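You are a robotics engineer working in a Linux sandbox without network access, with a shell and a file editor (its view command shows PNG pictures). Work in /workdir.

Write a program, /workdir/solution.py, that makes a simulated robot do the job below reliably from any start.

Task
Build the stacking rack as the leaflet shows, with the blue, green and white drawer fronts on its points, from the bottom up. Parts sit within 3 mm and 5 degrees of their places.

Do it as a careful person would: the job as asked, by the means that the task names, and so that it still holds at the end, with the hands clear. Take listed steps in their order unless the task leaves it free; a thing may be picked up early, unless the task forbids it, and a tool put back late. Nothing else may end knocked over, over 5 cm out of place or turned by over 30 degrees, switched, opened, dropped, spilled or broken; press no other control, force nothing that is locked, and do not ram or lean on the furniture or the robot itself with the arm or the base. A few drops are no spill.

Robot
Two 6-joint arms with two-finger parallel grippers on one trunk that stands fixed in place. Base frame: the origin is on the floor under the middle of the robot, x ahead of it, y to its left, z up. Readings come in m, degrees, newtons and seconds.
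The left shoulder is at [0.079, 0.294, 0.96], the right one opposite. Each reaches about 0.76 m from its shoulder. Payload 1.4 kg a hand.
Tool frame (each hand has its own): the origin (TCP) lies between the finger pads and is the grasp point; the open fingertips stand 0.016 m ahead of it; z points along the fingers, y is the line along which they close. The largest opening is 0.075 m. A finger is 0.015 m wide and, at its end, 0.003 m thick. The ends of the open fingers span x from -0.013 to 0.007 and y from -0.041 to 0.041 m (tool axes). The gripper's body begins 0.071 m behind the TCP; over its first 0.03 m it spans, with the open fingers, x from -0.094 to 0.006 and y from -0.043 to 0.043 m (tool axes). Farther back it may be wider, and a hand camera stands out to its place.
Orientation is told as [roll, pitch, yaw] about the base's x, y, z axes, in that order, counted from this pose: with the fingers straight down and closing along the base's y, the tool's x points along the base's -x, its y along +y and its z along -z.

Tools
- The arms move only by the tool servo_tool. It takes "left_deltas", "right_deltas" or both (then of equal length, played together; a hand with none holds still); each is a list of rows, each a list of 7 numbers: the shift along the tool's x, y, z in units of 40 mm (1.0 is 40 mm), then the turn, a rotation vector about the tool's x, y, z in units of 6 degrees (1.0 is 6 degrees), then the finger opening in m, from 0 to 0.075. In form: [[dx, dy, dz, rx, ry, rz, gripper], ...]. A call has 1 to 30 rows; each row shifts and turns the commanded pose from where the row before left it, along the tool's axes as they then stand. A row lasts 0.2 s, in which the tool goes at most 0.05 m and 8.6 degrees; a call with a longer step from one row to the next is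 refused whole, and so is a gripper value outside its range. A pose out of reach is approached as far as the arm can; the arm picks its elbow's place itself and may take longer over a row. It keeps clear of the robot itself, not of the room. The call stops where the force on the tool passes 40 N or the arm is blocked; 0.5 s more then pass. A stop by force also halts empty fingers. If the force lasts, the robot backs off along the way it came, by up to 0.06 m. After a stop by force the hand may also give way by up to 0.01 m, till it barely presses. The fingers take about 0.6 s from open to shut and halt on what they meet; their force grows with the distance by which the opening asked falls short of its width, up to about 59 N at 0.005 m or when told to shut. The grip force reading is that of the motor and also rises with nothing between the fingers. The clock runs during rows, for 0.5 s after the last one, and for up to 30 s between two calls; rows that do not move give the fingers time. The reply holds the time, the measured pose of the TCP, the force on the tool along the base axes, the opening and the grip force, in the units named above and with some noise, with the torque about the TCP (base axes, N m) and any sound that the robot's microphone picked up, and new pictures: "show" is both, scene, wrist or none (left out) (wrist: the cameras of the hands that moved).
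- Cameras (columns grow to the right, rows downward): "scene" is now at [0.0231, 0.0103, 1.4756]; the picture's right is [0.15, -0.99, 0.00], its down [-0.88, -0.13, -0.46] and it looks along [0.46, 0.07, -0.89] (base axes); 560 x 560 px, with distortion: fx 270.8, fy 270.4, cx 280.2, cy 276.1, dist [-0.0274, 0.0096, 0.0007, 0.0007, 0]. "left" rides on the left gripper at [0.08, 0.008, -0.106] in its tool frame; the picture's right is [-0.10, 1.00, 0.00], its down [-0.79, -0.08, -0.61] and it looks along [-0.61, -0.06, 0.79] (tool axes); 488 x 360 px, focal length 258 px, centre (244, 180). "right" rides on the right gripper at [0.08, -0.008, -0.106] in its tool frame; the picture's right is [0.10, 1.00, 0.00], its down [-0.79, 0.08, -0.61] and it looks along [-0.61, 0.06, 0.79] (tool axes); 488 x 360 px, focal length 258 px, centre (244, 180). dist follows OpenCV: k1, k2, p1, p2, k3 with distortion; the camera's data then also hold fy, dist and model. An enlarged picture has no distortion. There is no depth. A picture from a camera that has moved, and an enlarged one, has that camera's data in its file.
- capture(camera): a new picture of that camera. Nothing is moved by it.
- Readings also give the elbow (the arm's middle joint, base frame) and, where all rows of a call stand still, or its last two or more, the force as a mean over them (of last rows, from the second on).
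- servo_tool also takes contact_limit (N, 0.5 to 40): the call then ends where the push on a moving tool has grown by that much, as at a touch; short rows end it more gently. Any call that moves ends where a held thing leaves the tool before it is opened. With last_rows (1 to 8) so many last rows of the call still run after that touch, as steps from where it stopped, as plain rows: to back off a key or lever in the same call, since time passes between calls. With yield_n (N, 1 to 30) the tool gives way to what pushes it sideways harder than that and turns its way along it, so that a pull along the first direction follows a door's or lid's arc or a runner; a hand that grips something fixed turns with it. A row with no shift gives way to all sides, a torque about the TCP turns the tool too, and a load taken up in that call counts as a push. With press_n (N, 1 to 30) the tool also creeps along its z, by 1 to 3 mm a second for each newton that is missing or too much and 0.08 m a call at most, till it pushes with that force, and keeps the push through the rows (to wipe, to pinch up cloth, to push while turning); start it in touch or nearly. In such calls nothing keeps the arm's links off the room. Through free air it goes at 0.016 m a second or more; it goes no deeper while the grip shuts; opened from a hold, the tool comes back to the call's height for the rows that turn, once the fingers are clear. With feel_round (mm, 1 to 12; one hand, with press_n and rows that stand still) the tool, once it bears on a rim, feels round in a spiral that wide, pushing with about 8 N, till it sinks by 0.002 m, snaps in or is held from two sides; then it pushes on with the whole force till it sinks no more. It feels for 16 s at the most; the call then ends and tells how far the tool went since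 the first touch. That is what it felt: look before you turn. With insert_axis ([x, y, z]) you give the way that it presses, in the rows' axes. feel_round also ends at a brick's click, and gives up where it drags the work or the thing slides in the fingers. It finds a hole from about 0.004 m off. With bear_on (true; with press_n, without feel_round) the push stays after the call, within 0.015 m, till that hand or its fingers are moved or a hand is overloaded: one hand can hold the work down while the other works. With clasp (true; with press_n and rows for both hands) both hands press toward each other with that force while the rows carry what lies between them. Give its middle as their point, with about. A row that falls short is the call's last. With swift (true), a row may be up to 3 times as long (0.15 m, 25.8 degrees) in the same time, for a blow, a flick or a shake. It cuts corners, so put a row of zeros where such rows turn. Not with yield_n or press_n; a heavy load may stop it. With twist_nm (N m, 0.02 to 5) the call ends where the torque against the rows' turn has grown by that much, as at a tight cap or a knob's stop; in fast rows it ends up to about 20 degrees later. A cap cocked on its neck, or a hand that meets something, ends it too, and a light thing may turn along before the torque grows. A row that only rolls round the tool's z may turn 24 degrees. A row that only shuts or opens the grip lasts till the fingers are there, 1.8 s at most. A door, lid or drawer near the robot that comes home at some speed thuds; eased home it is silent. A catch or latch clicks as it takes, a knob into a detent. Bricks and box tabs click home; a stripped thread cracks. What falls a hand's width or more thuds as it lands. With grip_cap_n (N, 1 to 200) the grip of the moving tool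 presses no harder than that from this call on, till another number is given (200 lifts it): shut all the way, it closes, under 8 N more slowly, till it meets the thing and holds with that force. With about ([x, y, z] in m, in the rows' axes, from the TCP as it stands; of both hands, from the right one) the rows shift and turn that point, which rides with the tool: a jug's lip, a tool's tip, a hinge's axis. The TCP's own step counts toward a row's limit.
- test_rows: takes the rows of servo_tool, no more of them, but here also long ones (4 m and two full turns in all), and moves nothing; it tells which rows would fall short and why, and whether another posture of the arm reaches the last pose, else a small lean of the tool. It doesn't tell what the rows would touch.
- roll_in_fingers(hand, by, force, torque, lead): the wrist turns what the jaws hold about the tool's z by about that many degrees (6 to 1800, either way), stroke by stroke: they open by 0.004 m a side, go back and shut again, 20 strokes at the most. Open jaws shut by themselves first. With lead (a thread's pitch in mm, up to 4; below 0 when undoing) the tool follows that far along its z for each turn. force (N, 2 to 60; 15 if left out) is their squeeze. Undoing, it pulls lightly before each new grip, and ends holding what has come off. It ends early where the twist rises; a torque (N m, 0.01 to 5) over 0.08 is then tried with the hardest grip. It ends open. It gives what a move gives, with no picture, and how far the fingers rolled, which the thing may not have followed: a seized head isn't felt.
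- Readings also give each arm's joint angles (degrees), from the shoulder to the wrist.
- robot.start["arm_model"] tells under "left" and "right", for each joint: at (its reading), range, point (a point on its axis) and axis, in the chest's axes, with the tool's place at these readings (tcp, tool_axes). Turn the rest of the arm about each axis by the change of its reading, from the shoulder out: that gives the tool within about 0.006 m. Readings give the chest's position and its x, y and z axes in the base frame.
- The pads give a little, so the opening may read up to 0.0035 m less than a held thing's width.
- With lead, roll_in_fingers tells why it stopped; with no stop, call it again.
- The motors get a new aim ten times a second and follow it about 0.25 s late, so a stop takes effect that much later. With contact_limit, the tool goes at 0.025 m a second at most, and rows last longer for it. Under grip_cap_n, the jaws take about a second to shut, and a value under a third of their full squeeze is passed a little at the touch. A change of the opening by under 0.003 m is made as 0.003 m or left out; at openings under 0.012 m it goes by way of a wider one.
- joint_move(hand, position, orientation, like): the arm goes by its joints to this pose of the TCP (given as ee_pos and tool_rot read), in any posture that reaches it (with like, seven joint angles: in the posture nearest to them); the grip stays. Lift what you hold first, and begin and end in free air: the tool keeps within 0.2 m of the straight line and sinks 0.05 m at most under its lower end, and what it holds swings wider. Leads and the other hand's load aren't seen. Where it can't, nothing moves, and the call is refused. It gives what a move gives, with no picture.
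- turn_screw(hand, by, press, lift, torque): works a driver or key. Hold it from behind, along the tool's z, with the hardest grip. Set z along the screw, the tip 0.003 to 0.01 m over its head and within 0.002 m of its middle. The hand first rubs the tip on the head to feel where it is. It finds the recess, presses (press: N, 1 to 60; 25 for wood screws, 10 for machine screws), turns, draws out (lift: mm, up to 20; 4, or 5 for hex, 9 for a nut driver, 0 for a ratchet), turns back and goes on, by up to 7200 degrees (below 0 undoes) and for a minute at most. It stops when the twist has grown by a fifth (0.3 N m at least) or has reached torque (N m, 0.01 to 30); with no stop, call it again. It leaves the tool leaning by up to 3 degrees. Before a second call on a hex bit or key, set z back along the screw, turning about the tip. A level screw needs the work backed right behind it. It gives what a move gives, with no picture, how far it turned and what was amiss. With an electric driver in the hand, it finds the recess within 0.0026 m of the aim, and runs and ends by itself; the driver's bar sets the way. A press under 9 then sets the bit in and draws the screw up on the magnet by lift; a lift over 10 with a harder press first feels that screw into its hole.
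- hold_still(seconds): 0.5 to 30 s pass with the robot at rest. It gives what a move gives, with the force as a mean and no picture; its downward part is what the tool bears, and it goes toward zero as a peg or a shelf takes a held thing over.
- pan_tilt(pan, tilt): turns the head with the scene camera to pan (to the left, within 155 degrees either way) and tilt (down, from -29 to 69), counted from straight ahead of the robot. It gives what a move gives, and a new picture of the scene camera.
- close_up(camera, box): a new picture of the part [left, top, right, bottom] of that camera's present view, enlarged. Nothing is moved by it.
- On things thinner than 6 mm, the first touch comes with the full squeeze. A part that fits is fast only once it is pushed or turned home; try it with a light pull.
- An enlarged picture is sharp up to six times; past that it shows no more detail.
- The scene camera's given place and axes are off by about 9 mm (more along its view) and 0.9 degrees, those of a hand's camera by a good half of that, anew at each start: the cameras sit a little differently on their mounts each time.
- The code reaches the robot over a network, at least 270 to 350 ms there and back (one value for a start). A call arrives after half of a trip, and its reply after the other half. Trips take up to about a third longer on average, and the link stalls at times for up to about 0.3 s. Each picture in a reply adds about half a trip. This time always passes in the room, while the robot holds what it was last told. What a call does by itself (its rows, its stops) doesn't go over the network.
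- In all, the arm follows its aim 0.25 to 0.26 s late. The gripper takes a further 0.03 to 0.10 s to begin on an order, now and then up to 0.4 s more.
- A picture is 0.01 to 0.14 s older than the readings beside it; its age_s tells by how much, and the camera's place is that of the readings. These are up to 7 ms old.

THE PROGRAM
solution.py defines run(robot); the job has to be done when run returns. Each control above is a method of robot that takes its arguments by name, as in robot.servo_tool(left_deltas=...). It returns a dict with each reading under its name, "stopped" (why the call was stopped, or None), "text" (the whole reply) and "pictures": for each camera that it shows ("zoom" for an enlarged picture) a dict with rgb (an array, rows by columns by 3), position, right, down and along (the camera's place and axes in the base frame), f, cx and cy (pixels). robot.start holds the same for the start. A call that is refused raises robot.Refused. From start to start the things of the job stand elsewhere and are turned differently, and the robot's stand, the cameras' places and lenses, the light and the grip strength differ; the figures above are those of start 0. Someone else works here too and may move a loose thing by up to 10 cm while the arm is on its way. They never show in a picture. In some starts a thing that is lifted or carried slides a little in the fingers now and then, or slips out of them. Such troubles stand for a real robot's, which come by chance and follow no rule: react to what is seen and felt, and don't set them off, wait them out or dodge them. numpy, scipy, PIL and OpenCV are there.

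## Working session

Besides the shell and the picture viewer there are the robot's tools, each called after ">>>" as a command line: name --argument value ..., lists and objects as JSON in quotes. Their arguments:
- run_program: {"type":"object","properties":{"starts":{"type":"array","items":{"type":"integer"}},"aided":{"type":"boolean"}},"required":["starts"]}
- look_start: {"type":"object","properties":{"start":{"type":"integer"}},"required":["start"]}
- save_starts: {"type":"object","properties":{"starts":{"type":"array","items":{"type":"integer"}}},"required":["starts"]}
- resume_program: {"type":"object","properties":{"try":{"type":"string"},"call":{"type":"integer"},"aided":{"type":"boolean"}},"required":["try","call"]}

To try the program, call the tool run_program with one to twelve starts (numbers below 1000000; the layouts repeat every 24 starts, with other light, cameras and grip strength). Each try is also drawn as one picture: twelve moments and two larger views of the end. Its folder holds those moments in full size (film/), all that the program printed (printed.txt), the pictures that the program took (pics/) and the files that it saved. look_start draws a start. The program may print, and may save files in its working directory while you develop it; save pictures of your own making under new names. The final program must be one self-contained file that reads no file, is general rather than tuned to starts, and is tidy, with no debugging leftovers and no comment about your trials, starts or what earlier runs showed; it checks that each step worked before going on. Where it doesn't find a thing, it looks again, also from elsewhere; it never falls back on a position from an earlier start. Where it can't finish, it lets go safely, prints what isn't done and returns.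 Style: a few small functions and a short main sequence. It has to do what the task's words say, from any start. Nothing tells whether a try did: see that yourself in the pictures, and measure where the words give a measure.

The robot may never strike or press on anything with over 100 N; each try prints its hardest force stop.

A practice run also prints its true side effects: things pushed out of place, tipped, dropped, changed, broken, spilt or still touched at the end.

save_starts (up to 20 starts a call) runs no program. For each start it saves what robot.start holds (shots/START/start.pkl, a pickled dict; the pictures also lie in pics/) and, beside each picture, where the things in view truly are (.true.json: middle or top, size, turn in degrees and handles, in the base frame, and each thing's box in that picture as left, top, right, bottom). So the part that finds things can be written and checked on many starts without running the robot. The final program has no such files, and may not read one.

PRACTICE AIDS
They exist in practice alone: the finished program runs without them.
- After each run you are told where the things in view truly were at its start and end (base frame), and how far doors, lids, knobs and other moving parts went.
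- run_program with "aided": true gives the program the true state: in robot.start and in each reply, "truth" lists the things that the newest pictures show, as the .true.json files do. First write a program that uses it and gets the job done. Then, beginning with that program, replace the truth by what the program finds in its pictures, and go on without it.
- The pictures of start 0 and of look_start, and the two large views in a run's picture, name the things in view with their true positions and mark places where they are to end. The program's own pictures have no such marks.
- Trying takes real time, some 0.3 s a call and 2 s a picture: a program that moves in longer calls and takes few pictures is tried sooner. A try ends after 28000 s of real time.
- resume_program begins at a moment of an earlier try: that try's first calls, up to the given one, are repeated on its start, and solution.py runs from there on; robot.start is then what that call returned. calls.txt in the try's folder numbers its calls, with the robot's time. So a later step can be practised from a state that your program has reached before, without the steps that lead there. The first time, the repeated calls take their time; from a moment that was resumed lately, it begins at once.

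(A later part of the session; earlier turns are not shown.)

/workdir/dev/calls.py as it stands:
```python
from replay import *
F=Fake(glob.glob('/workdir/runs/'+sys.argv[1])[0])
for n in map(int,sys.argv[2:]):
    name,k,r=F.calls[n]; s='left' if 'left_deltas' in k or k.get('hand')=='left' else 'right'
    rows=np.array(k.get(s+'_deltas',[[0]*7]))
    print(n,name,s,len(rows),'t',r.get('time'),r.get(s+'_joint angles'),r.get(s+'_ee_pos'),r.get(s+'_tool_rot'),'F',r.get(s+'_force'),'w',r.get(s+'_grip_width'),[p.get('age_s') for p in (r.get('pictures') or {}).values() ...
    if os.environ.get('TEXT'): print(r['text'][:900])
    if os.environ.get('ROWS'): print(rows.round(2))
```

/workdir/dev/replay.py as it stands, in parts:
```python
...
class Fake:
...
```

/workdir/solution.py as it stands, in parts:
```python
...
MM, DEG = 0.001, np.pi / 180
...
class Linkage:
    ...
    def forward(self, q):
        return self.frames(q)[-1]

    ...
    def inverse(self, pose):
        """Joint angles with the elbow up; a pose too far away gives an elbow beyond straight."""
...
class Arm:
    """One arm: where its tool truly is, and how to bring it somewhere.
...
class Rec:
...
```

View /workdir/v/a.png

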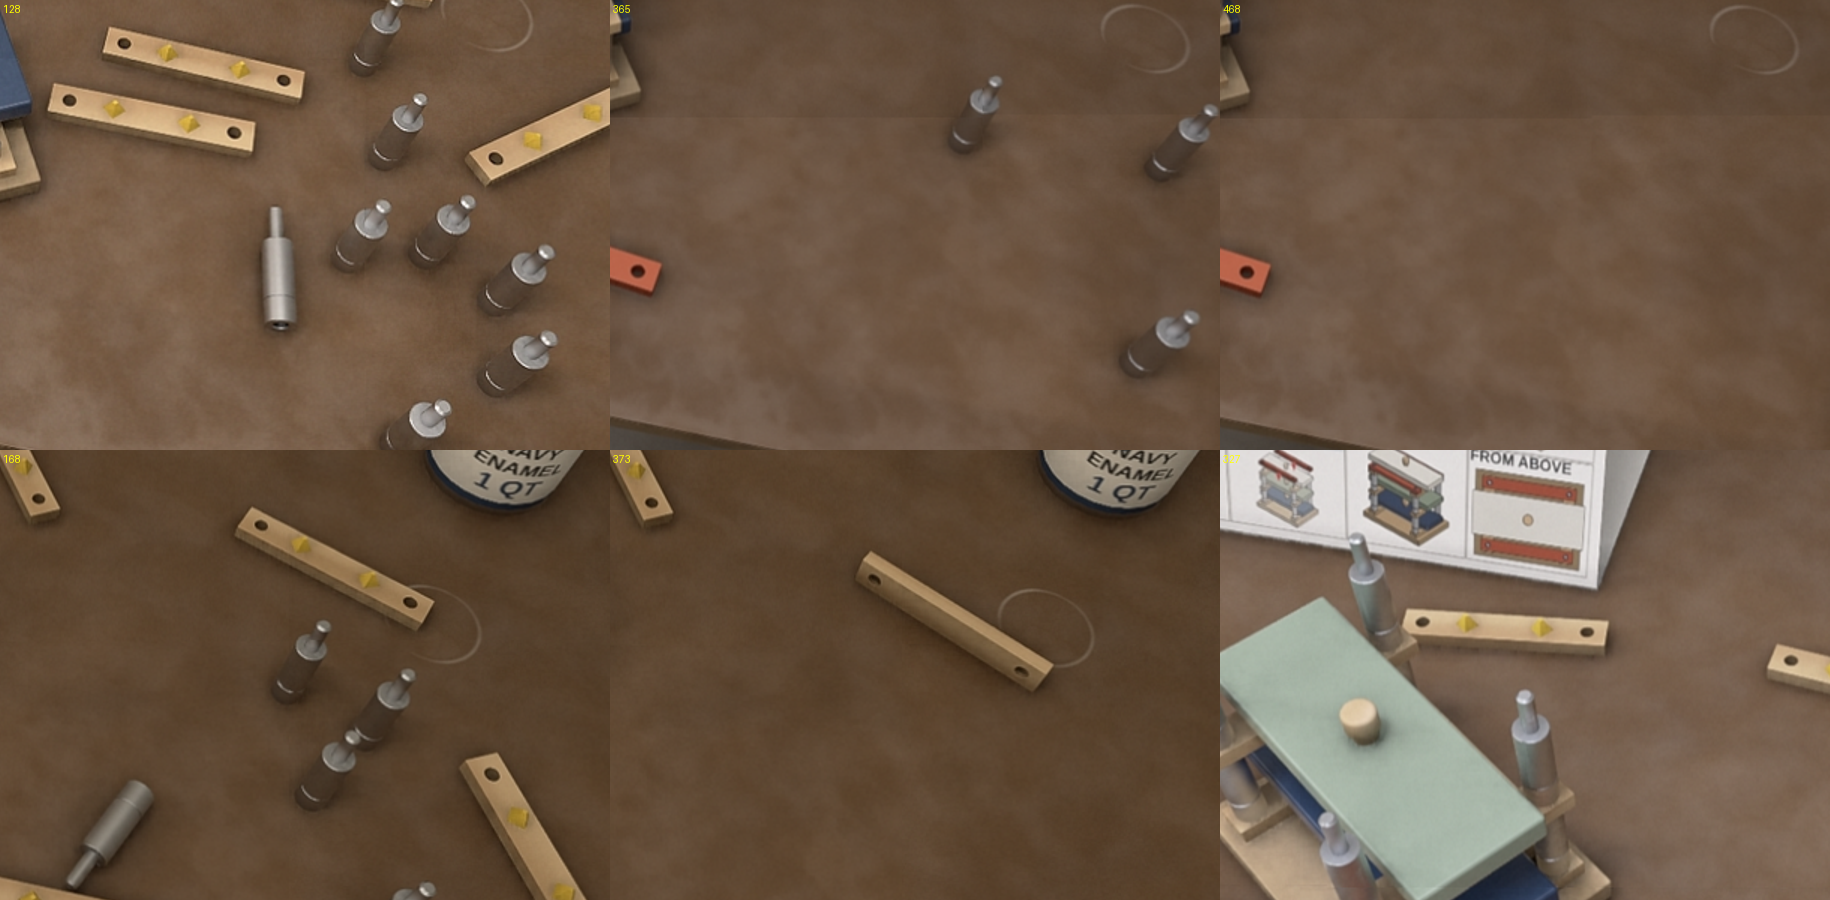

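```bash
cd /workdir/dev; sed -n '/^\[404\] >>/,/^\[436\]/p' ../runs/019_start127/dev.log | cut -c1-170 | grep -v "^\[41[5-9]"; SC=1.25 COLS=3 SHOW="423 424 428 429 430 431" python3 replay.py 019_start127 >/dev/null; python3 calls.py 019_start127 423 424 428 429 430 431 | cut -c1-170
```

```text
[404] >> clasp left ra7 cost 0.3 skew 0 pitch 34 at [0.6  0.09 0.74] grip [-4.  0. 20.] head -0 t=1086
[405]   see cam0.8mm/0.18 ti4:0.99 *ra7:0.88
[405] !! Trouble: the way leads out of the left arm's reach.
[406] == survey done 15
[414]   see cam0.2mm/0.03 ti5:0.84 ti4:0.88 ra7:0.91 ra10:0.90 wh3:0.97 po15:0.89 po16:0.91 ba0:0.96 gr2:0.89 po19:0.89 po18:0.86 po14:0.91 ra11:0.79 ra9:0.85 po17:0.87 p
[414] == fit done 15
[414] >> clasp left ra7 cost 1.2 skew 1 pitch 42 at [0.61 0.09 0.74] grip [-6.  0. 19.] head -0 t=0
[420]   see cam0.2mm/0.05 *ra7:0.93
[424]   see cam0.0mm/0.00 *ra7:0.84 inhand [-1.8  0.1  0.3  1.  -0.   2.1]
[424] >> put ra7 [0.42 0.25 0.91] t=1136
[425]   see cam0.9mm/0.20 po16:0.88 ti4:0.97 gr2:0.88 *ra7:0.83 inhand [ 0.1 -0.1  0.1 -0.1  0.1 -0. ]
[426]   see cam0.6mm/0.13 gr2:0.90 ti4:0.98 po16:0.80 ra10:0.95 po18:0.90 po15:0.87 *ra7:0.84 inhand [-0.  -0.1  0.1 -0.1  0.  -0. ]
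[426]   misfit 19.5 46.1
[427]   see cam0.3mm/0.05 gr2:0.92 ti4:0.98 po18:0.89 ra10:0.94 po15:0.97 *ra7:0.83 inhand [-0.1 -0.   0.  -0.   0.  -0. ]
[427]   misfit 6.7 47.9
[428]   see cam0.1mm/0.03 gr2:0.89 ti4:0.98 po18:0.90 ra10:0.94 po15:0.92 *ra7:0.83 inhand [-0. -0. -0. -0.  0. -0.]
[428]   misfit 6.3 49.1
[429]   see cam0.1mm/0.06 gr2:0.88 ti4:0.98 po18:0.89 ra10:0.94 po15:0.98 *ra7:0.83 inhand [-0. -0. -0. -0. -0. -0.]
[429]   misfit 5.8 49.1
[430]   see cam0.1mm/0.05 gr2:0.90 ti4:0.98 po18:0.90 ra10:0.94 po15:0.85 *ra7:0.83 inhand [-0.  0.  0. -0.  0. -0.]
[430]   misfit 5.5 49.3
[431]   see cam0.4mm/0.22 gr2:0.88 po18:0.87 ti4:0.99 ra10:0.94 po15:0.94 *ra7:0.82 inhand [-0. -0.  0. -0.  0. -0.]
[431]   misfit 6.1 51.6
[432]   see cam1.1mm/0.16 gr2:0.88 po18:0.86 ra10:0.95 ti4:1.00 *ra7:0.83 inhand [ 0.1 -0.1  0.  -0.6 -1.5 -0.3]
[432]   misfit 13.1 35.9
[433]   see cam1.7mm/0.40 gr2:0.92 ra10:0.93 po18:0.89 po15:0.82 *ra7:0.82 inhand [ 0.1  0.1 -0.   0.1 -0.1 -0. ]
[434]   see cam0.3mm/0.08 po16:0.82 gr2:0.94 ti4:0.97 po18:0.82 ra10:0.95 *ra7:0.81 inhand [ 0.1  0.  -0.   0.  -0.1 -0. ]
[435]   see cam0.5mm/0.12 gr2:0.92 ra10:0.93 po18:0.87 ti4:1.00 po15:0.95 *ra7:0.81 inhand [ 0.  0. -0.  0. -0. -0.]
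[435]   misfit 6.1 50.3
[436]   see cam0.1mm/0.04 gr2:0.92 ra10:0.93 po18:0.84 ti4:0.99 po15:0.96 *ra7:0.81 inhand [ 0. -0. -0. -0. -0.  0.]
423 servo_tool left 3 t 1133.2 [13.7, 64.0, 0.0, 63.4, 21.9, 56.7, -40.7] [0.6041, 0.098, 0.7606] [-2.0, -44.0, -63.0] F [0.6, 1.2, 1.3] w 0.0252 [] 
424 servo_tool left 9 t 1136.0 [13.7, 59.7, 0.0, 63.6, 26.3, 56.7, -39.0] [0.5992, 0.0985, 0.7948] [-4.0, -43.7, -60.3] F [0.8, -0.4, -1.3] w 0.0252 [0.089] 
428 servo_tool left 9 t 1149.5 [-1.4, -8.5, 0.0, 121.1, 28.1, 66.2, -24.4] [0.4082, 0.2583, 0.9759] [-1.8, -44.9, -30.9] F [-0.5, 0.5, 1.5] w 0.0252 [0.091] 
429 servo_tool left 9 t 1152.5 [-1.5, -8.4, 0.0, 121.2, 27.8, 66.1, -24.5] [0.4087, 0.2581, 0.9758] [-1.8, -45.1, -31.0] F [1.5, 0.7, 1.2] w 0.0252 [0.071] 
430 servo_tool left 9 t 1155.4 [-1.4, -8.4, 0.0, 121.2, 27.7, 66.1, -24.4] [0.4092, 0.2582, 0.976] [-1.8, -45.1, -31.0] F [0.0, 0.7, -0.2] w 0.0252 [0.074] 
431 servo_tool left 9 t 1158.3 [-1.3, -8.3, 0.0, 120.5, 28.4, 66.3, -24.4] [0.4099, 0.258, 0.9784] [-1.6, -45.0, -31.0] F [-0.1, -1.3, 0.8] w 0.0252 [0.091] 
```

View /workdir/v/a.png

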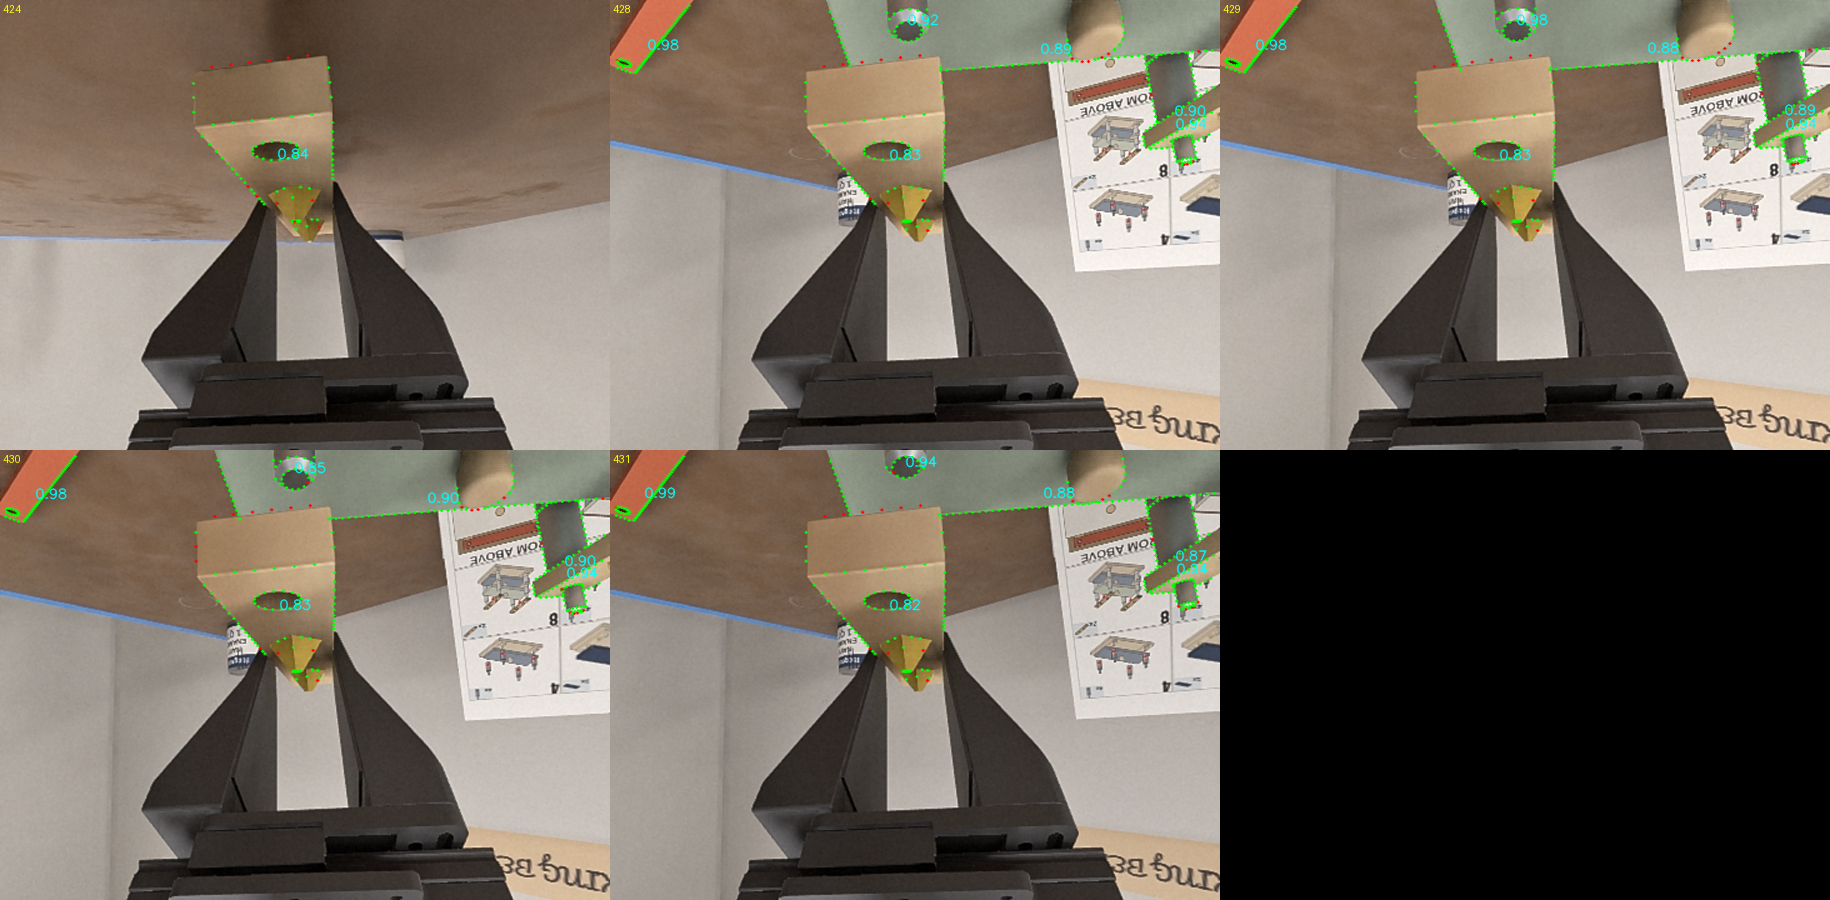

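```bash
cd /workdir/dev; TEXT=1 python3 calls.py 019_start127 428 | grep -v "^right\|^chest" | cut -c1-250; cat > aims.py <<'E'
from replay import *
run=sys.argv[1]; show=list(map(int,sys.argv[2:])); os.environ['UPTO']=str(max(show))
d=glob.glob(f'/workdir/runs/{run}')[0]
src=open(d+'/solution.py').read()+'''
_s=Arm.sense
def _s2(self,r):
    _s(self,r)
    if Rec.n in SHOW: _pp(Rec.n,'aim',(self.linkage.inverse(self.aim)/DEG).round(1),'q',(self.q/DEG).round(1),'lag',(self.lag/DEG).round(1),'d',((self.linkage.forward(self.q)-self.aim)[:3,3]/MM).round(1),r[self.side+'_force'])
Arm.sense=_s2
'''
G={'REPLAY':True,'_pp':print}; exec(compile(src,'s','exec'),G); G['log']=lambda *a:None; G['SHOW']=show; G['_print']=lambda *a,**k:None
try: G['run'](Fake(d))
except End: pass
E
python3 aims.py 019_start127 404 405 425 426 427 428 429 430 431 432 433 434 435
```

```text
428 servo_tool left 9 t 1149.5 [-1.4, -8.5, 0.0, 121.1, 28.1, 66.2, -24.4] [0.4082, 0.2583, 0.9759] [-1.8, -44.9, -30.9] F [-0.5, 0.5, 1.5] w 0.0252 [0.091] 
time: 1149.5
left_ee_pos: [0.4082, 0.2583, 0.9759]
left_tool_rot: [-1.8, -44.9, -30.9]
left_force: [-0.5, 0.5, 1.5]
left_wrist_torque: [-0.01, 0.05, 0.03]
left_grip_width: 0.0252
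left_gripper_force: 51.7
left_joint angles: [-1.4, -8.5, 0.0, 121.1, 28.1, 66.2, -24.4]
left_elbow: [0.041, 0.3, 1.2211]
left joints allow a turn about the tool's z of: [90.0, -150.0]
head pan, tilt: [12.0, 57.1]
404 aim [-30.1  26.9 111.7  24.6  27.8  56.2] q [-30.2  28.1 111.4  23.9  27.7  56. ] lag [ 0.1 -0.5  0.7  0.3  0.1  0.4] d [ 1.3 -1.3 -5.6] [-0.4, 0.5, -0.4]
405 aim [-15.8  67.5  36.5  56.2  29.7  52.7] q [-15.9  68.6  35.5  56.2  29.6  52.6] lag [ 0.1 -0.5  0.7  0.3  0.1  0.4] d [ 0.5 -1.7 -6. ] [3.6, -1.4, -0.3]
425 aim [ -1.3  -8.  115.8  36.7  25.3  28.2] q [ -6.2 -12.  117.1  36.5  20.4  20.7] lag [ 0.5  3.  -3.   3.   2.   3. ] d [-13.3 -19.1  11.1] [0.6, 0.4, 0.4]
426 aim [  2.8  -3.1 118.2  30.7  27.6  31.7] q [ -1.1  -8.6 120.8  30.3  22.8  24.3] lag [ 0.5  3.  -3.   3.   2.   3. ] d [-14.5 -15.3  13.3] [-0.2, -1.0, -1.0]
427 aim [  5.1  -2.9 118.6  28.5  28.5  31.5] q [  1.6  -8.6 121.4  28.1  24.   24.7] lag [ 3.   3.  -2.5  0.6  3.   3. ] d [-15.1 -14.6  12.6] [-0.6, 0.2, -0.9]
428 aim [  5.1  -2.9 118.4  28.5  28.4  31.5] q [  1.5  -8.6 121.2  28.1  23.8  24.5] lag [ 3.   3.  -2.6  0.6  3.   3. ] d [-15.3 -14.8  12.6] [-0.5, 0.5, 1.5]
429 aim [  5.1  -2.9 118.2  28.5  28.5  31.4] q [  1.5  -8.5 121.3  27.8  24.   24.5] lag [ 3.   3.  -2.7  0.6  3.   3. ] d [-15.2 -15.1  11.9] [1.5, 0.7, 1.2]
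430 aim [  5.1  -2.9 118.1  28.6  28.5  31.4] q [  1.5  -8.4 121.2  27.8  24.   24.6] lag [ 3.   3.  -2.8  0.7  3.   3. ] d [-14.8 -14.9  11.5] [0.0, 0.7, -0.2]
431 aim [  5.1  -2.8 118.   28.7  28.5  31.4] q [  1.4  -8.4 120.6  28.4  23.7  24.4] lag [ 3.   3.  -2.9  0.8  3.   3. ] d [-14.  -15.1  13.8] [-0.1, -1.3, 0.8]
432 aim [  5.2  -0.5 124.7  19.7  28.4  31.3] q [  1.6  -7.9 126.5  18.   23.8  24.3] lag [ 3.   3.  -2.7  0.7  3.   3. ] d [ -3.5 -14.3  32.8] [-1.4, -0.3, 8.3]
433 aim [  4.6  -5.3 122.6  19.9  26.8  27.3] q [  0.8 -10.1 125.6  19.6  21.5  21. ] lag [ 3.   3.  -2.7  0.7  3.   3. ] d [-14.9 -14.3   6.1] [0.7, 0.7, -1.4]
434 aim [  1.7  -8.3 116.9  32.6  27.6  27.1] q [ -2.4 -12.7 118.8  32.2  22.3  19.7] lag [ 3.   3.  -2.7  0.7  3.   3. ] d [-13.1 -14.7   9.9] [-0.1, -0.5, -2.4]
435 aim [  5.8  -3.5 119.7  26.6  30.1  30.8] q [  2.3  -9.2 122.4  26.1  25.5  23.9] lag [ 3.   3.  -2.7  0.7  3.   3. ] d [-14.5 -14.6  13.2] [-0.1, 0.8, 0.8]
```

```bash
cd /workdir/dev; sed -n '/^\[393\] >>/,/^\[429\] >>/p' ../runs/019_start123/dev.log | cut -c1-150 ; SC=1.25 COLS=3 SHOW="403 404 406 412 420 421" python3 replay.py 019_start123 >/dev/null
```

```text
[393] >> clasp left ti5 cost 3.9 skew 0 pitch 0 at [0.3  0.27 0.74] grip [12.  0. 22.] head -0 t=1031
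[394]   see cam1.3mm/0.32 po18:0.84 ra7:0.53 po14:0.86 ba0:0.99 bl1:0.85 ra11:0.81 *ti5:0.80
[395]   see cam0.4mm/0.17 po14:0.83 ba0:0.94 ra11:0.84 ra7:0.48 po18:0.54 bl1:0.85 *ti5:0.73
[396]   see cam0.4mm/0.11 po14:0.87 ba0:0.90 ra11:0.77 ra7:0.33 bl1:0.89 *ti5:0.70
[399]   see cam0.6mm/0.15 po14:0.89 ba0:0.89 bl1:0.88 ra11:0.83 po18:0.63 ra7:0.48 *ti5:0.97 inhand [-2.8  0.1 -4.  -0.   1.6  0.2]
[399] >> put ti5 [0.4  0.37 0.92] t=1050
[401]   see cam0.5mm/0.31 wh3:0.93 ti4:0.95 po17:0.89 *ti5:0.98 inhand [-0.9 -0.1 -0.3 -0.  -0.3 -0.1]
[402]   see cam2.0mm/0.37 wh3:0.89 ti4:0.99 ba0:0.98 po17:0.87 *ti5:0.98 inhand [-0.6  0.  -0.1  0.  -0.2 -0. ]
[402]   misfit 3.8 19.9
[403]   see cam0.8mm/0.12 wh3:0.87 ti4:0.95 ba0:0.97 po17:0.91 *ti5:0.98 inhand [-0.4  0.  -0.1  0.  -0.1  0. ]
[403]   misfit 0.5 21.8
[404]   see cam0.7mm/0.15 wh3:0.87 ti4:0.91 ba0:0.97 po17:0.91 *ti5:0.94 inhand [-0.2 -0.1  0.5 -0.1 -0.1 -0. ]
[404]   misfit 0.7 11.9
[404] >> release width 22.9 t=1067
[406]   see cam0.5mm/0.14 wh3:0.93 ti4:0.97 ba0:0.99 po12:0.29 po17:0.79 *ti5:0.98
[406]   misfit 2.3 9.4
[406] >> press ti5 t=1072
[407]   see cam0.9mm/0.22 wh3:0.67 ti4:0.62 gr2:0.98 ra10:0.81 po18:0.86 ra6:0.81 ra7:0.94 *ti5:0.87
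[408]   see cam0.3mm/0.06 wh3:0.94 po18:0.91 gr2:0.96 ra6:0.78 ra10:0.87 ra7:0.91 po12:0.86 ra9:0.96 *ti5:0.87
[410]   misfit 7.9 10.4
[413]   see cam0.6mm/0.23 wh3:0.85 ti4:0.96 ra6:0.70 po18:0.88 po12:0.90 ra10:0.28 *ti5:0.66
[413]   misfit 1.0 -15.6
[413] == fit done 19
[413] == inspect done 19
[413] FRONT wrist wh3 [-0.8 -0.2] true [181.  200.1]
[413] == survey done 19
[420]   see cam0.0mm/0.00 wh3:0.69 po18:0.88 ba0:0.97 po16:0.78 po12:0.89 gr2:0.92 po19:0.82 po14:0.88 bl1:0.92 ra6:0.79 ra7:0.83 ra11:0.85 po13:0.68 
[420]   misfit 1.0 2.6
[420] >> press ti5 t=0
[421]   see cam1.1mm/0.12 wh3:0.93 po18:0.89 gr2:0.93 ra6:0.53 ra10:0.61 po12:0.83 ti4:0.99 ra7:0.97 *ti5:0.29
[421] !! Trouble: the tie is not where it was expected.
[422] == survey done 17
[429]   see cam0.0mm/0.00 ti4:0.85 po18:0.87 ba0:0.97 po16:0.81 po12:0.89 gr2:0.93 po19:0.84 po14:0.89 ra6:0.78 bl1:0.88 ra7:0.86 ra11:0.85 po13:0.67 
[429] == fit done 17
[429] >> clasp left wh3 cost 0.1 skew 0 pitch 18 at [0.45 0.34 0.93] grip [ 0.  0. 39.] head 90 t=0
```

View /workdir/v/a.png

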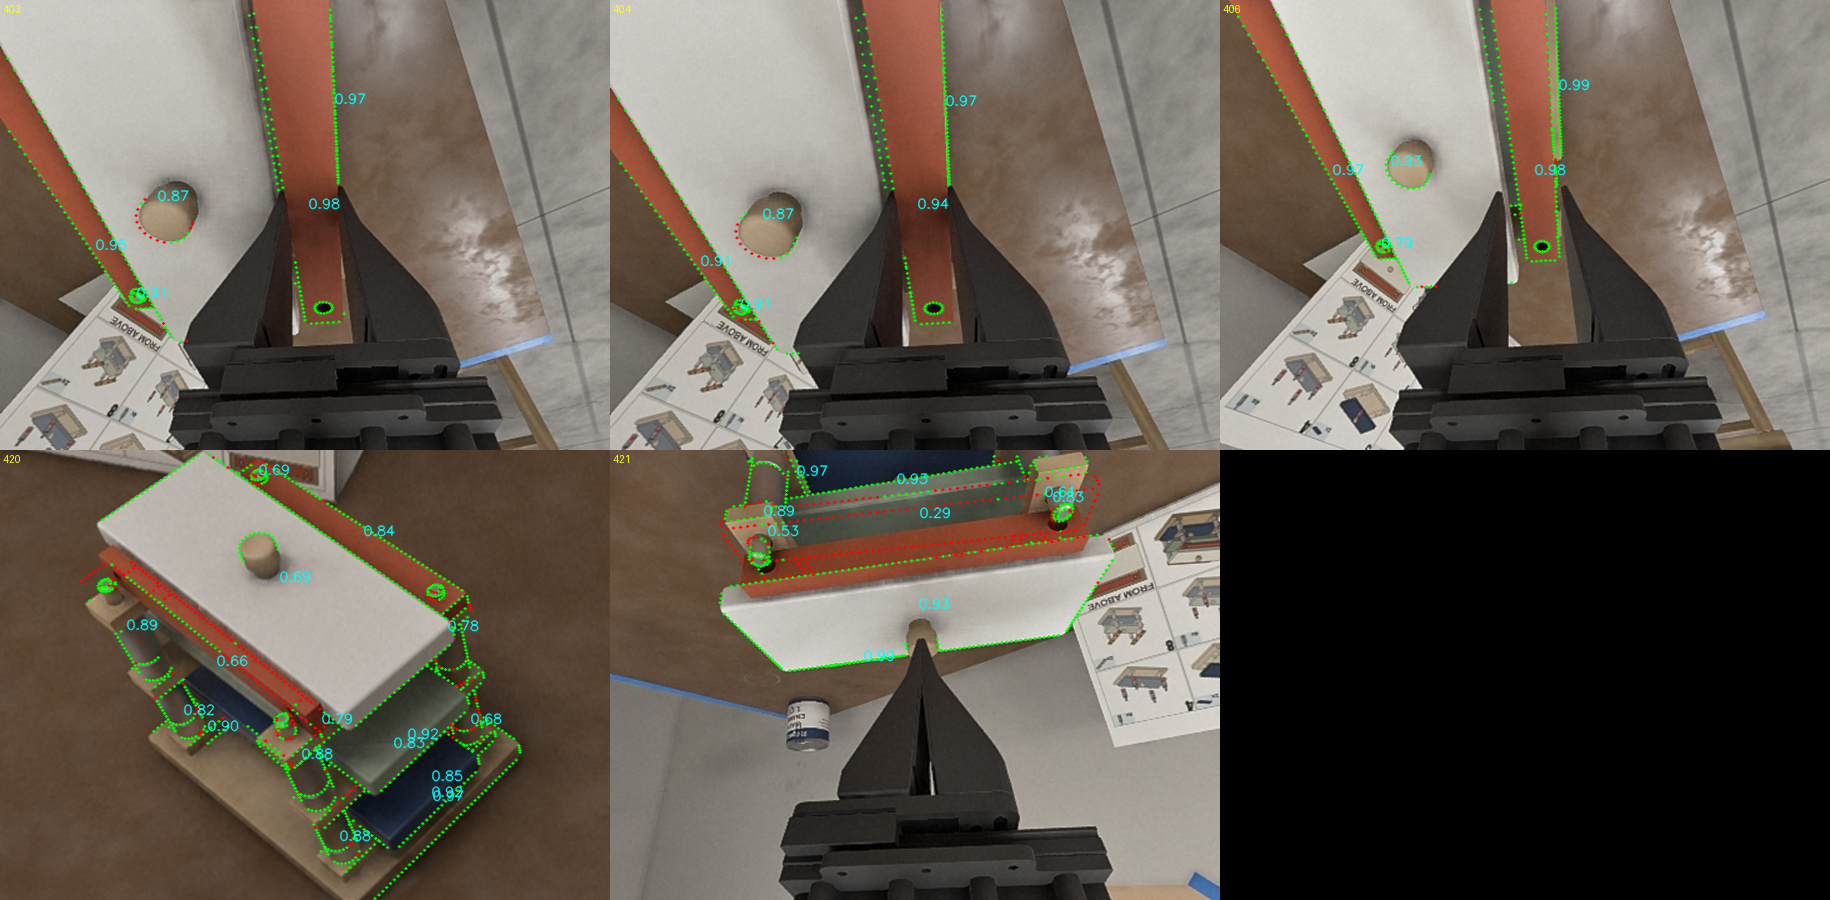

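```bash
cd /workdir/dev; python3 calls.py 019_start120 485 486 487 488 489 490 491 492 493 | cut -c1-150; python3 aims.py 019_start120 486 487 488 489 490 491 492 493; TEXT=1 python3 calls.py 019_start120 489 | grep -v "^right\|^chest" | tail -5| cut -c1-400;  sed -n '/^\[478\] >>/,/^\[490\]/p' ../runs/019_start120/dev.log | grep -v see| cut -c1-150; sed -n '/^\[576\] >>/,/^\[588\]/p' ../runs/019_start120/dev.log | cut -c1-150; python3 calls.py 019_start128 273 274 275 | cut -c1-190; python3 aims.py 019_start128 273 274 275
```

```text
485 servo_tool left 9 t 1282.6 [35.5, 45.3, 0.0, 82.9, 31.6, 97.2, 19.8] [0.4556, 0.025, 0.8008] [-0.4, -21.4, -14.3] F [0.5, -0.3, -0.6] w 0.0226 [0.
486 servo_tool left 14 t 1286.4 [15.9, 52.0, 0.0, 22.8, 78.5, 105.3, 54.4] [0.5774, 0.1623, 1.0156] [-14.8, -27.0, 45.7] F [-7.7, 2.7, -5.0] w 0.0226 
487 servo_tool left 3 t 1288.1 [15.9, 52.1, 0.0, 22.3, 78.5, 105.3, 54.4] [0.5787, 0.162, 1.0171] [-15.2, -27.2, 45.9] F [-6.4, 1.6, -4.6] w 0.0226 []
488 servo_tool left 10 t 1290.9 [16.0, 51.1, 0.0, 16.6, 79.2, 105.5, 54.5] [0.5825, 0.1604, 1.0563] [-21.3, -30.0, 48.9] F [0.4, -0.2, -0.5] w 0.0226 
489 servo_tool left 23 t 1292.7 [16.1, 53.5, 0.0, 16.2, 80.0, 105.5, 54.5] [0.5833, 0.1593, 1.0345] [-18.3, -28.7, 47.4] F [-1.8, 0.3, -1.7] w 0.0226 
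490 servo_tool left 30 t 1294.0 [16.1, 54.4, 0.0, 14.4, 81.3, 105.5, 54.5] [0.5822, 0.1599, 1.0337] [-17.9, -28.5, 47.2] F [1.4, 0.4, -2.1] w 0.0226 [
491 servo_tool left 2 t 1295.2 [16.0, 48.0, 0.0, 24.3, 74.7, 105.5, 54.5] [0.5842, 0.1595, 1.05] [-21.2, -29.9, 48.7] F [3.7, -1.3, -0.1] w 0.0226 [0.
492 servo_tool left 30 t 1296.7 [16.3, 54.9, 0.0, 14.2, 81.4, 105.6, 54.6] [0.5823, 0.1577, 1.0308] [-17.7, -28.4, 46.9] F [1.2, 0.5, -1.1] w 0.0226 [
493 servo_tool left 3 t 1298.1 [16.3, 54.9, 0.0, 14.6, 80.6, 105.6, 54.6] [0.5846, 0.1569, 1.0298] [-18.0, -28.6, 47.1] F [2.5, -0.5, -3.0] w 0.0226 [
486 aim [-16.   48.5  31.4  83.1 -15.9 -54.9] q [-15.9  52.1  22.5  78.7 -15.4 -54.4] lag [-0.2 -0.   1.6 -1.1 -0.4 -0.2] d [ 37.8 -12.   19. ] [-7.7, 2.7, -5.0]
487 aim [-16.   48.5  31.4  83.1 -15.9 -54.9] q [-15.9  52.4  21.7  78.8 -15.4 -54.4] lag [-0.2 -0.   1.6 -1.1 -0.4 -0.2] d [ 39.1 -12.3  20.5] [-6.4, 1.6, -4.6]
488 aim [-16.2  45.7  27.5  73.7 -15.9 -54.7] q [-16.   50.4  18.   78.5 -15.6 -54.5] lag [-0.2 -0.   1.6 -1.1 -0.4 -0.2] d [ 2.7 -0.5  2. ] [0.4, -0.2, -0.5]
489 aim [ 23.   31.7 103.9  22.4  -3.5  -5.7] q [-16.1  53.4  16.4  80.  -15.6 -54.6] lag [-0.2 -0.   1.6 -1.1 -0.4 -0.2] d [ 136.7 -311.   222.7] [-1.8, 0.3, -1.7]
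490 aim [ 23.1  35.5 106.   16.7  -3.4  -5.9] q [-16.1  54.7  11.7  81.7 -15.5 -54.6] lag [-0.2 -0.   1.6 -1.1 -0.4 -0.2] d [ 138.8 -310.8  263.4] [1.4, 0.4, -2.1]
491 aim [ 23.1  35.5 106.   16.7  -3.4  -5.9] q [-16.   47.9  24.4  74.7 -15.4 -54.4] lag [-0.2 -0.   1.6 -1.1 -0.4 -0.2] d [ 138.4 -310.5  268.7] [3.7, -1.3, -0.1]
492 aim [ 26.6  33.  107.9  14.9  -0.3  -3. ] q [-16.3  53.6  16.8  80.1 -15.5 -54.6] lag [ 3. -3.  3. -3.  3.  3.] d [ 142.8 -330.7  238.6] [1.2, 0.5, -1.1]
493 aim [ 26.6  33.  107.9  14.9  -0.3  -3. ] q [-16.3  54.2  16.   79.9 -15.6 -54.6] lag [ 3. -3.  3. -3.  3.  3.] d [ 145.1 -331.5  237.6] [2.5, -0.5, -3.0]
left_gripper_force: 59.2
left_joint angles: [16.1, 53.5, 0.0, 16.2, 80.0, 105.5, 54.5]
left_elbow: [0.283, 0.2359, 1.1169]
left hand out of reach, approached as far as the arm can: row 1 (row 1: the arm can't take that pose from this posture; short by 0.007 m and 1.0 degrees)
left joints allow a turn about the tool's z of: [0.0, -60.0]
[478] >> clasp left ti5 cost 0.6 skew 0 pitch 18 at [0.48 0.04 0.74] grip [-31.   0.  24.] head 0 t=0
[485] >> put ti5 [0.54 0.23 0.92] t=1283
[486] !! Trouble: the base is not where it was expected.
[488] >> put ti5 [0.46 0.49 0.74] t=1291
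[491]   misfit 347.8 298.7
[493]   misfit 350.0 275.6
[495]   misfit 353.5 290.4
[497]   misfit 349.4 269.1
[499]   misfit 350.9 271.9
[501]   misfit 351.1 279.7
[502]   misfit 358.4 282.6
[507]   misfit 358.6 274.3
[509]   misfit 361.5 280.0
[511]   misfit 362.6 260.7
[513]   misfit 366.4 255.2
[515]   misfit 366.8 252.2
[517]   misfit 370.1 243.2
[518]   misfit 371.8 223.5
[523]   misfit 381.9 240.4
[525]   misfit 384.2 241.0
[527]   misfit 383.6 225.7
[529]   misfit 383.2 229.1
[531]   misfit 388.0 229.2
[533]   misfit 393.6 246.2
[534]   misfit 393.3 220.7
[539]   misfit 396.8 197.3
[541]   misfit 397.0 201.4
[543]   misfit 402.6 222.8
[545]   misfit 395.1 191.7
[547]   misfit 395.6 191.5
[549]   misfit 392.6 178.4
[550]   misfit 413.3 199.7
[555]   misfit 426.5 121.9
[557]   misfit 434.5 142.0
[559]   misfit 429.4 119.6
[560] STOP/SOUND stopped in row 2 (left hand): the force on the tool passed its limit at 40 N (the readings are from after the stop); the commanded po
[561] !! Trouble: the left arm was stopped: stopped in row 2 (left hand): the force on the tool passed its limit at 40 N (the readings are from after 
[563] >> put ti5 [0.47 0.51 0.74] t=1400
[565]   misfit 15.9 31.2
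[566]   misfit 1.2 13.1
[567]   misfit 2.3 -1.2
[567] >> release width 22.6 t=1416
[569] == survey done 17
[576] == fit done 17
[576] >> clasp left ti5 cost 0.8 skew 0 pitch 18 at [0.47 0.51 0.74] grip [-31.   0.  24.] head 0 t=0
[581] >> put ti5 [0.54 0.23 0.92] t=1444
[583]   misfit 1.0 16.6
[584]   misfit 0.6 22.8
[585]   misfit 1.9 11.8
[585] >> release width 22.9 t=1457
[587]   misfit 5.8 -5.2
[587] !! Trouble: the tie does not sit right.
[588] == survey done 17
[595] == fit done 17
[595] !! Trouble: a tie is out of reach.
[595] == survey done 17
[601] == fit done 17
[601] !! Trouble: a tie is out of reach.
[601] == survey done 17
[607] == fit done 17
[607] !! Trouble: a tie is out of reach.
[607] == survey done 17
[613] == fit done 17
[613] !! Trouble: a tie is out of reach.
[613] == survey done 17
[619] == fit done 17
[619] !! Trouble: a tie is out of reach.
[619] == survey done 17
[625] == fit done 17
[625] !! Trouble: a tie is out of reach.
[625] == survey done 17
[631] == fit done 17
[631] !! Trouble: a tie is out of reach.
[631] == survey done 17
[637] == fit done 17
[637] !! Trouble: a tie is out of reach.
[637] !! Giving up: the work makes no headway.
[637] !! Not fitted: tie, tie.
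[637] END calls 637 cpu 80
[576] >> clasp left ti5 cost 0.8 skew 0 pitch 18 at [0.47 0.51 0.74] grip [-31.   0.  24.] head 0 t=0
[577]   see cam0.8mm/0.43 ti4:0.97 ra10:0.90 po16:0.92 ba0:0.74 ra7:0.83 po18:0.84 *ti5:0.83
[578]   see cam1.7mm/0.21 ba0:0.87 po16:0.71 ra10:0.68 ti4:1.00 *ti5:0.73
[581]   see cam0.9mm/0.27 po16:0.92 ra10:0.89 ba0:0.58 ti4:0.99 *ti5:0.93 inhand [ 1.9  0.2 -1.2  0.2 -0.9  0.1]
[581] >> put ti5 [0.54 0.23 0.92] t=1444
[582]   see cam0.6mm/0.23 wh3:0.95 po12:0.95 po14:0.89 ra10:0.70 ra6:0.97 ra7:0.84 po19:0.89 po18:0.89 *ti5:0.93 inhand [ 0.   0.  -0.2  0.1  0.1 -0. 
[583]   see cam0.9mm/0.23 wh3:0.90 po18:0.79 ra8:0.91 *ti5:0.92 inhand [ 0.1 -0.  -0.   0.1  0.  -0. ]
[583]   misfit 1.0 16.6
[584]   see cam0.4mm/0.15 wh3:0.93 bl1:0.99 po18:0.91 ra8:0.89 *ti5:0.93 inhand [ 0.  -0.  -0.1  0.1  0.  -0. ]
[584]   misfit 0.6 22.8
[585]   see cam0.3mm/0.08 wh3:0.92 bl1:0.88 ra8:0.87 po18:0.88 *ti5:0.92 inhand [ 0.   0.   0.1  0.  -0.1 -0. ]
[585]   misfit 1.9 11.8
[585] >> release width 22.9 t=1457
[587]   see cam4.9mm/0.67 wh3:0.98 bl1:0.99 ra6:0.66 po18:0.88 gr2:0.94 po12:0.51 *ti5:0.91
[587]   misfit 5.8 -5.2
[587] !! Trouble: the tie does not sit right.
[588] == survey done 17
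273 servo_tool left 13 t 707.6 [42.5, 75.7, 0.0, 28.8, 28.2, 108.3, 23.2] [0.5819, -0.1293, 0.8317] [-8.3, -49.4, -7.4] F [0.6, -0.6, 0.5] w 0.0407 [0.049] 
274 servo_tool left 10 t 710.7 [42.4, 81.0, 0.0, 27.4, 23.3, 108.2, 23.1] [0.5881, -0.1338, 0.7923] [-9.1, -50.2, -6.7] F [0.9, -0.9, -0.2] w 0.0407 [0.027] 
275 servo_tool left 9 t 713.7 [42.4, 84.7, 0.0, 24.1, 27.7, 108.2, 23.7] [0.5772, -0.1251, 0.7626] [-5.7, -46.2, -9.0] F [0.9, -0.1, -1.6] w 0.0407 [0.049] stopped in row 9 (left hand): the 
273 aim [-42.   75.5  28.1  28.2 -18.  -22.8] q [-42.5  75.6  29.1  28.1 -18.3 -23.2] lag [ 0.3 -0.2  0.5 -0.6  0.1  0.3] d [-4.9 -1.8 -6.3] [0.6, -0.6, 0.5]
274 aim [-42.1  80.7  28.   22.8 -18.1 -23.2] q [-42.4  81.2  27.1  23.4 -18.3 -23.2] lag [ 0.3 -0.2  0.5 -0.6  0.1  0.3] d [-2.1 -2.1 -0.8] [0.9, -0.9, -0.2]
275 aim [-42.3  83.7  22.1  25.9 -18.1 -23.4] q [-42.4  84.9  23.8  27.9 -18.2 -23.7] lag [ 0.3 -0.5  1.  -0.7  0.3  0. ] d [-13.2   9.5 -29.7] [0.9, -0.1, -1.6]
```

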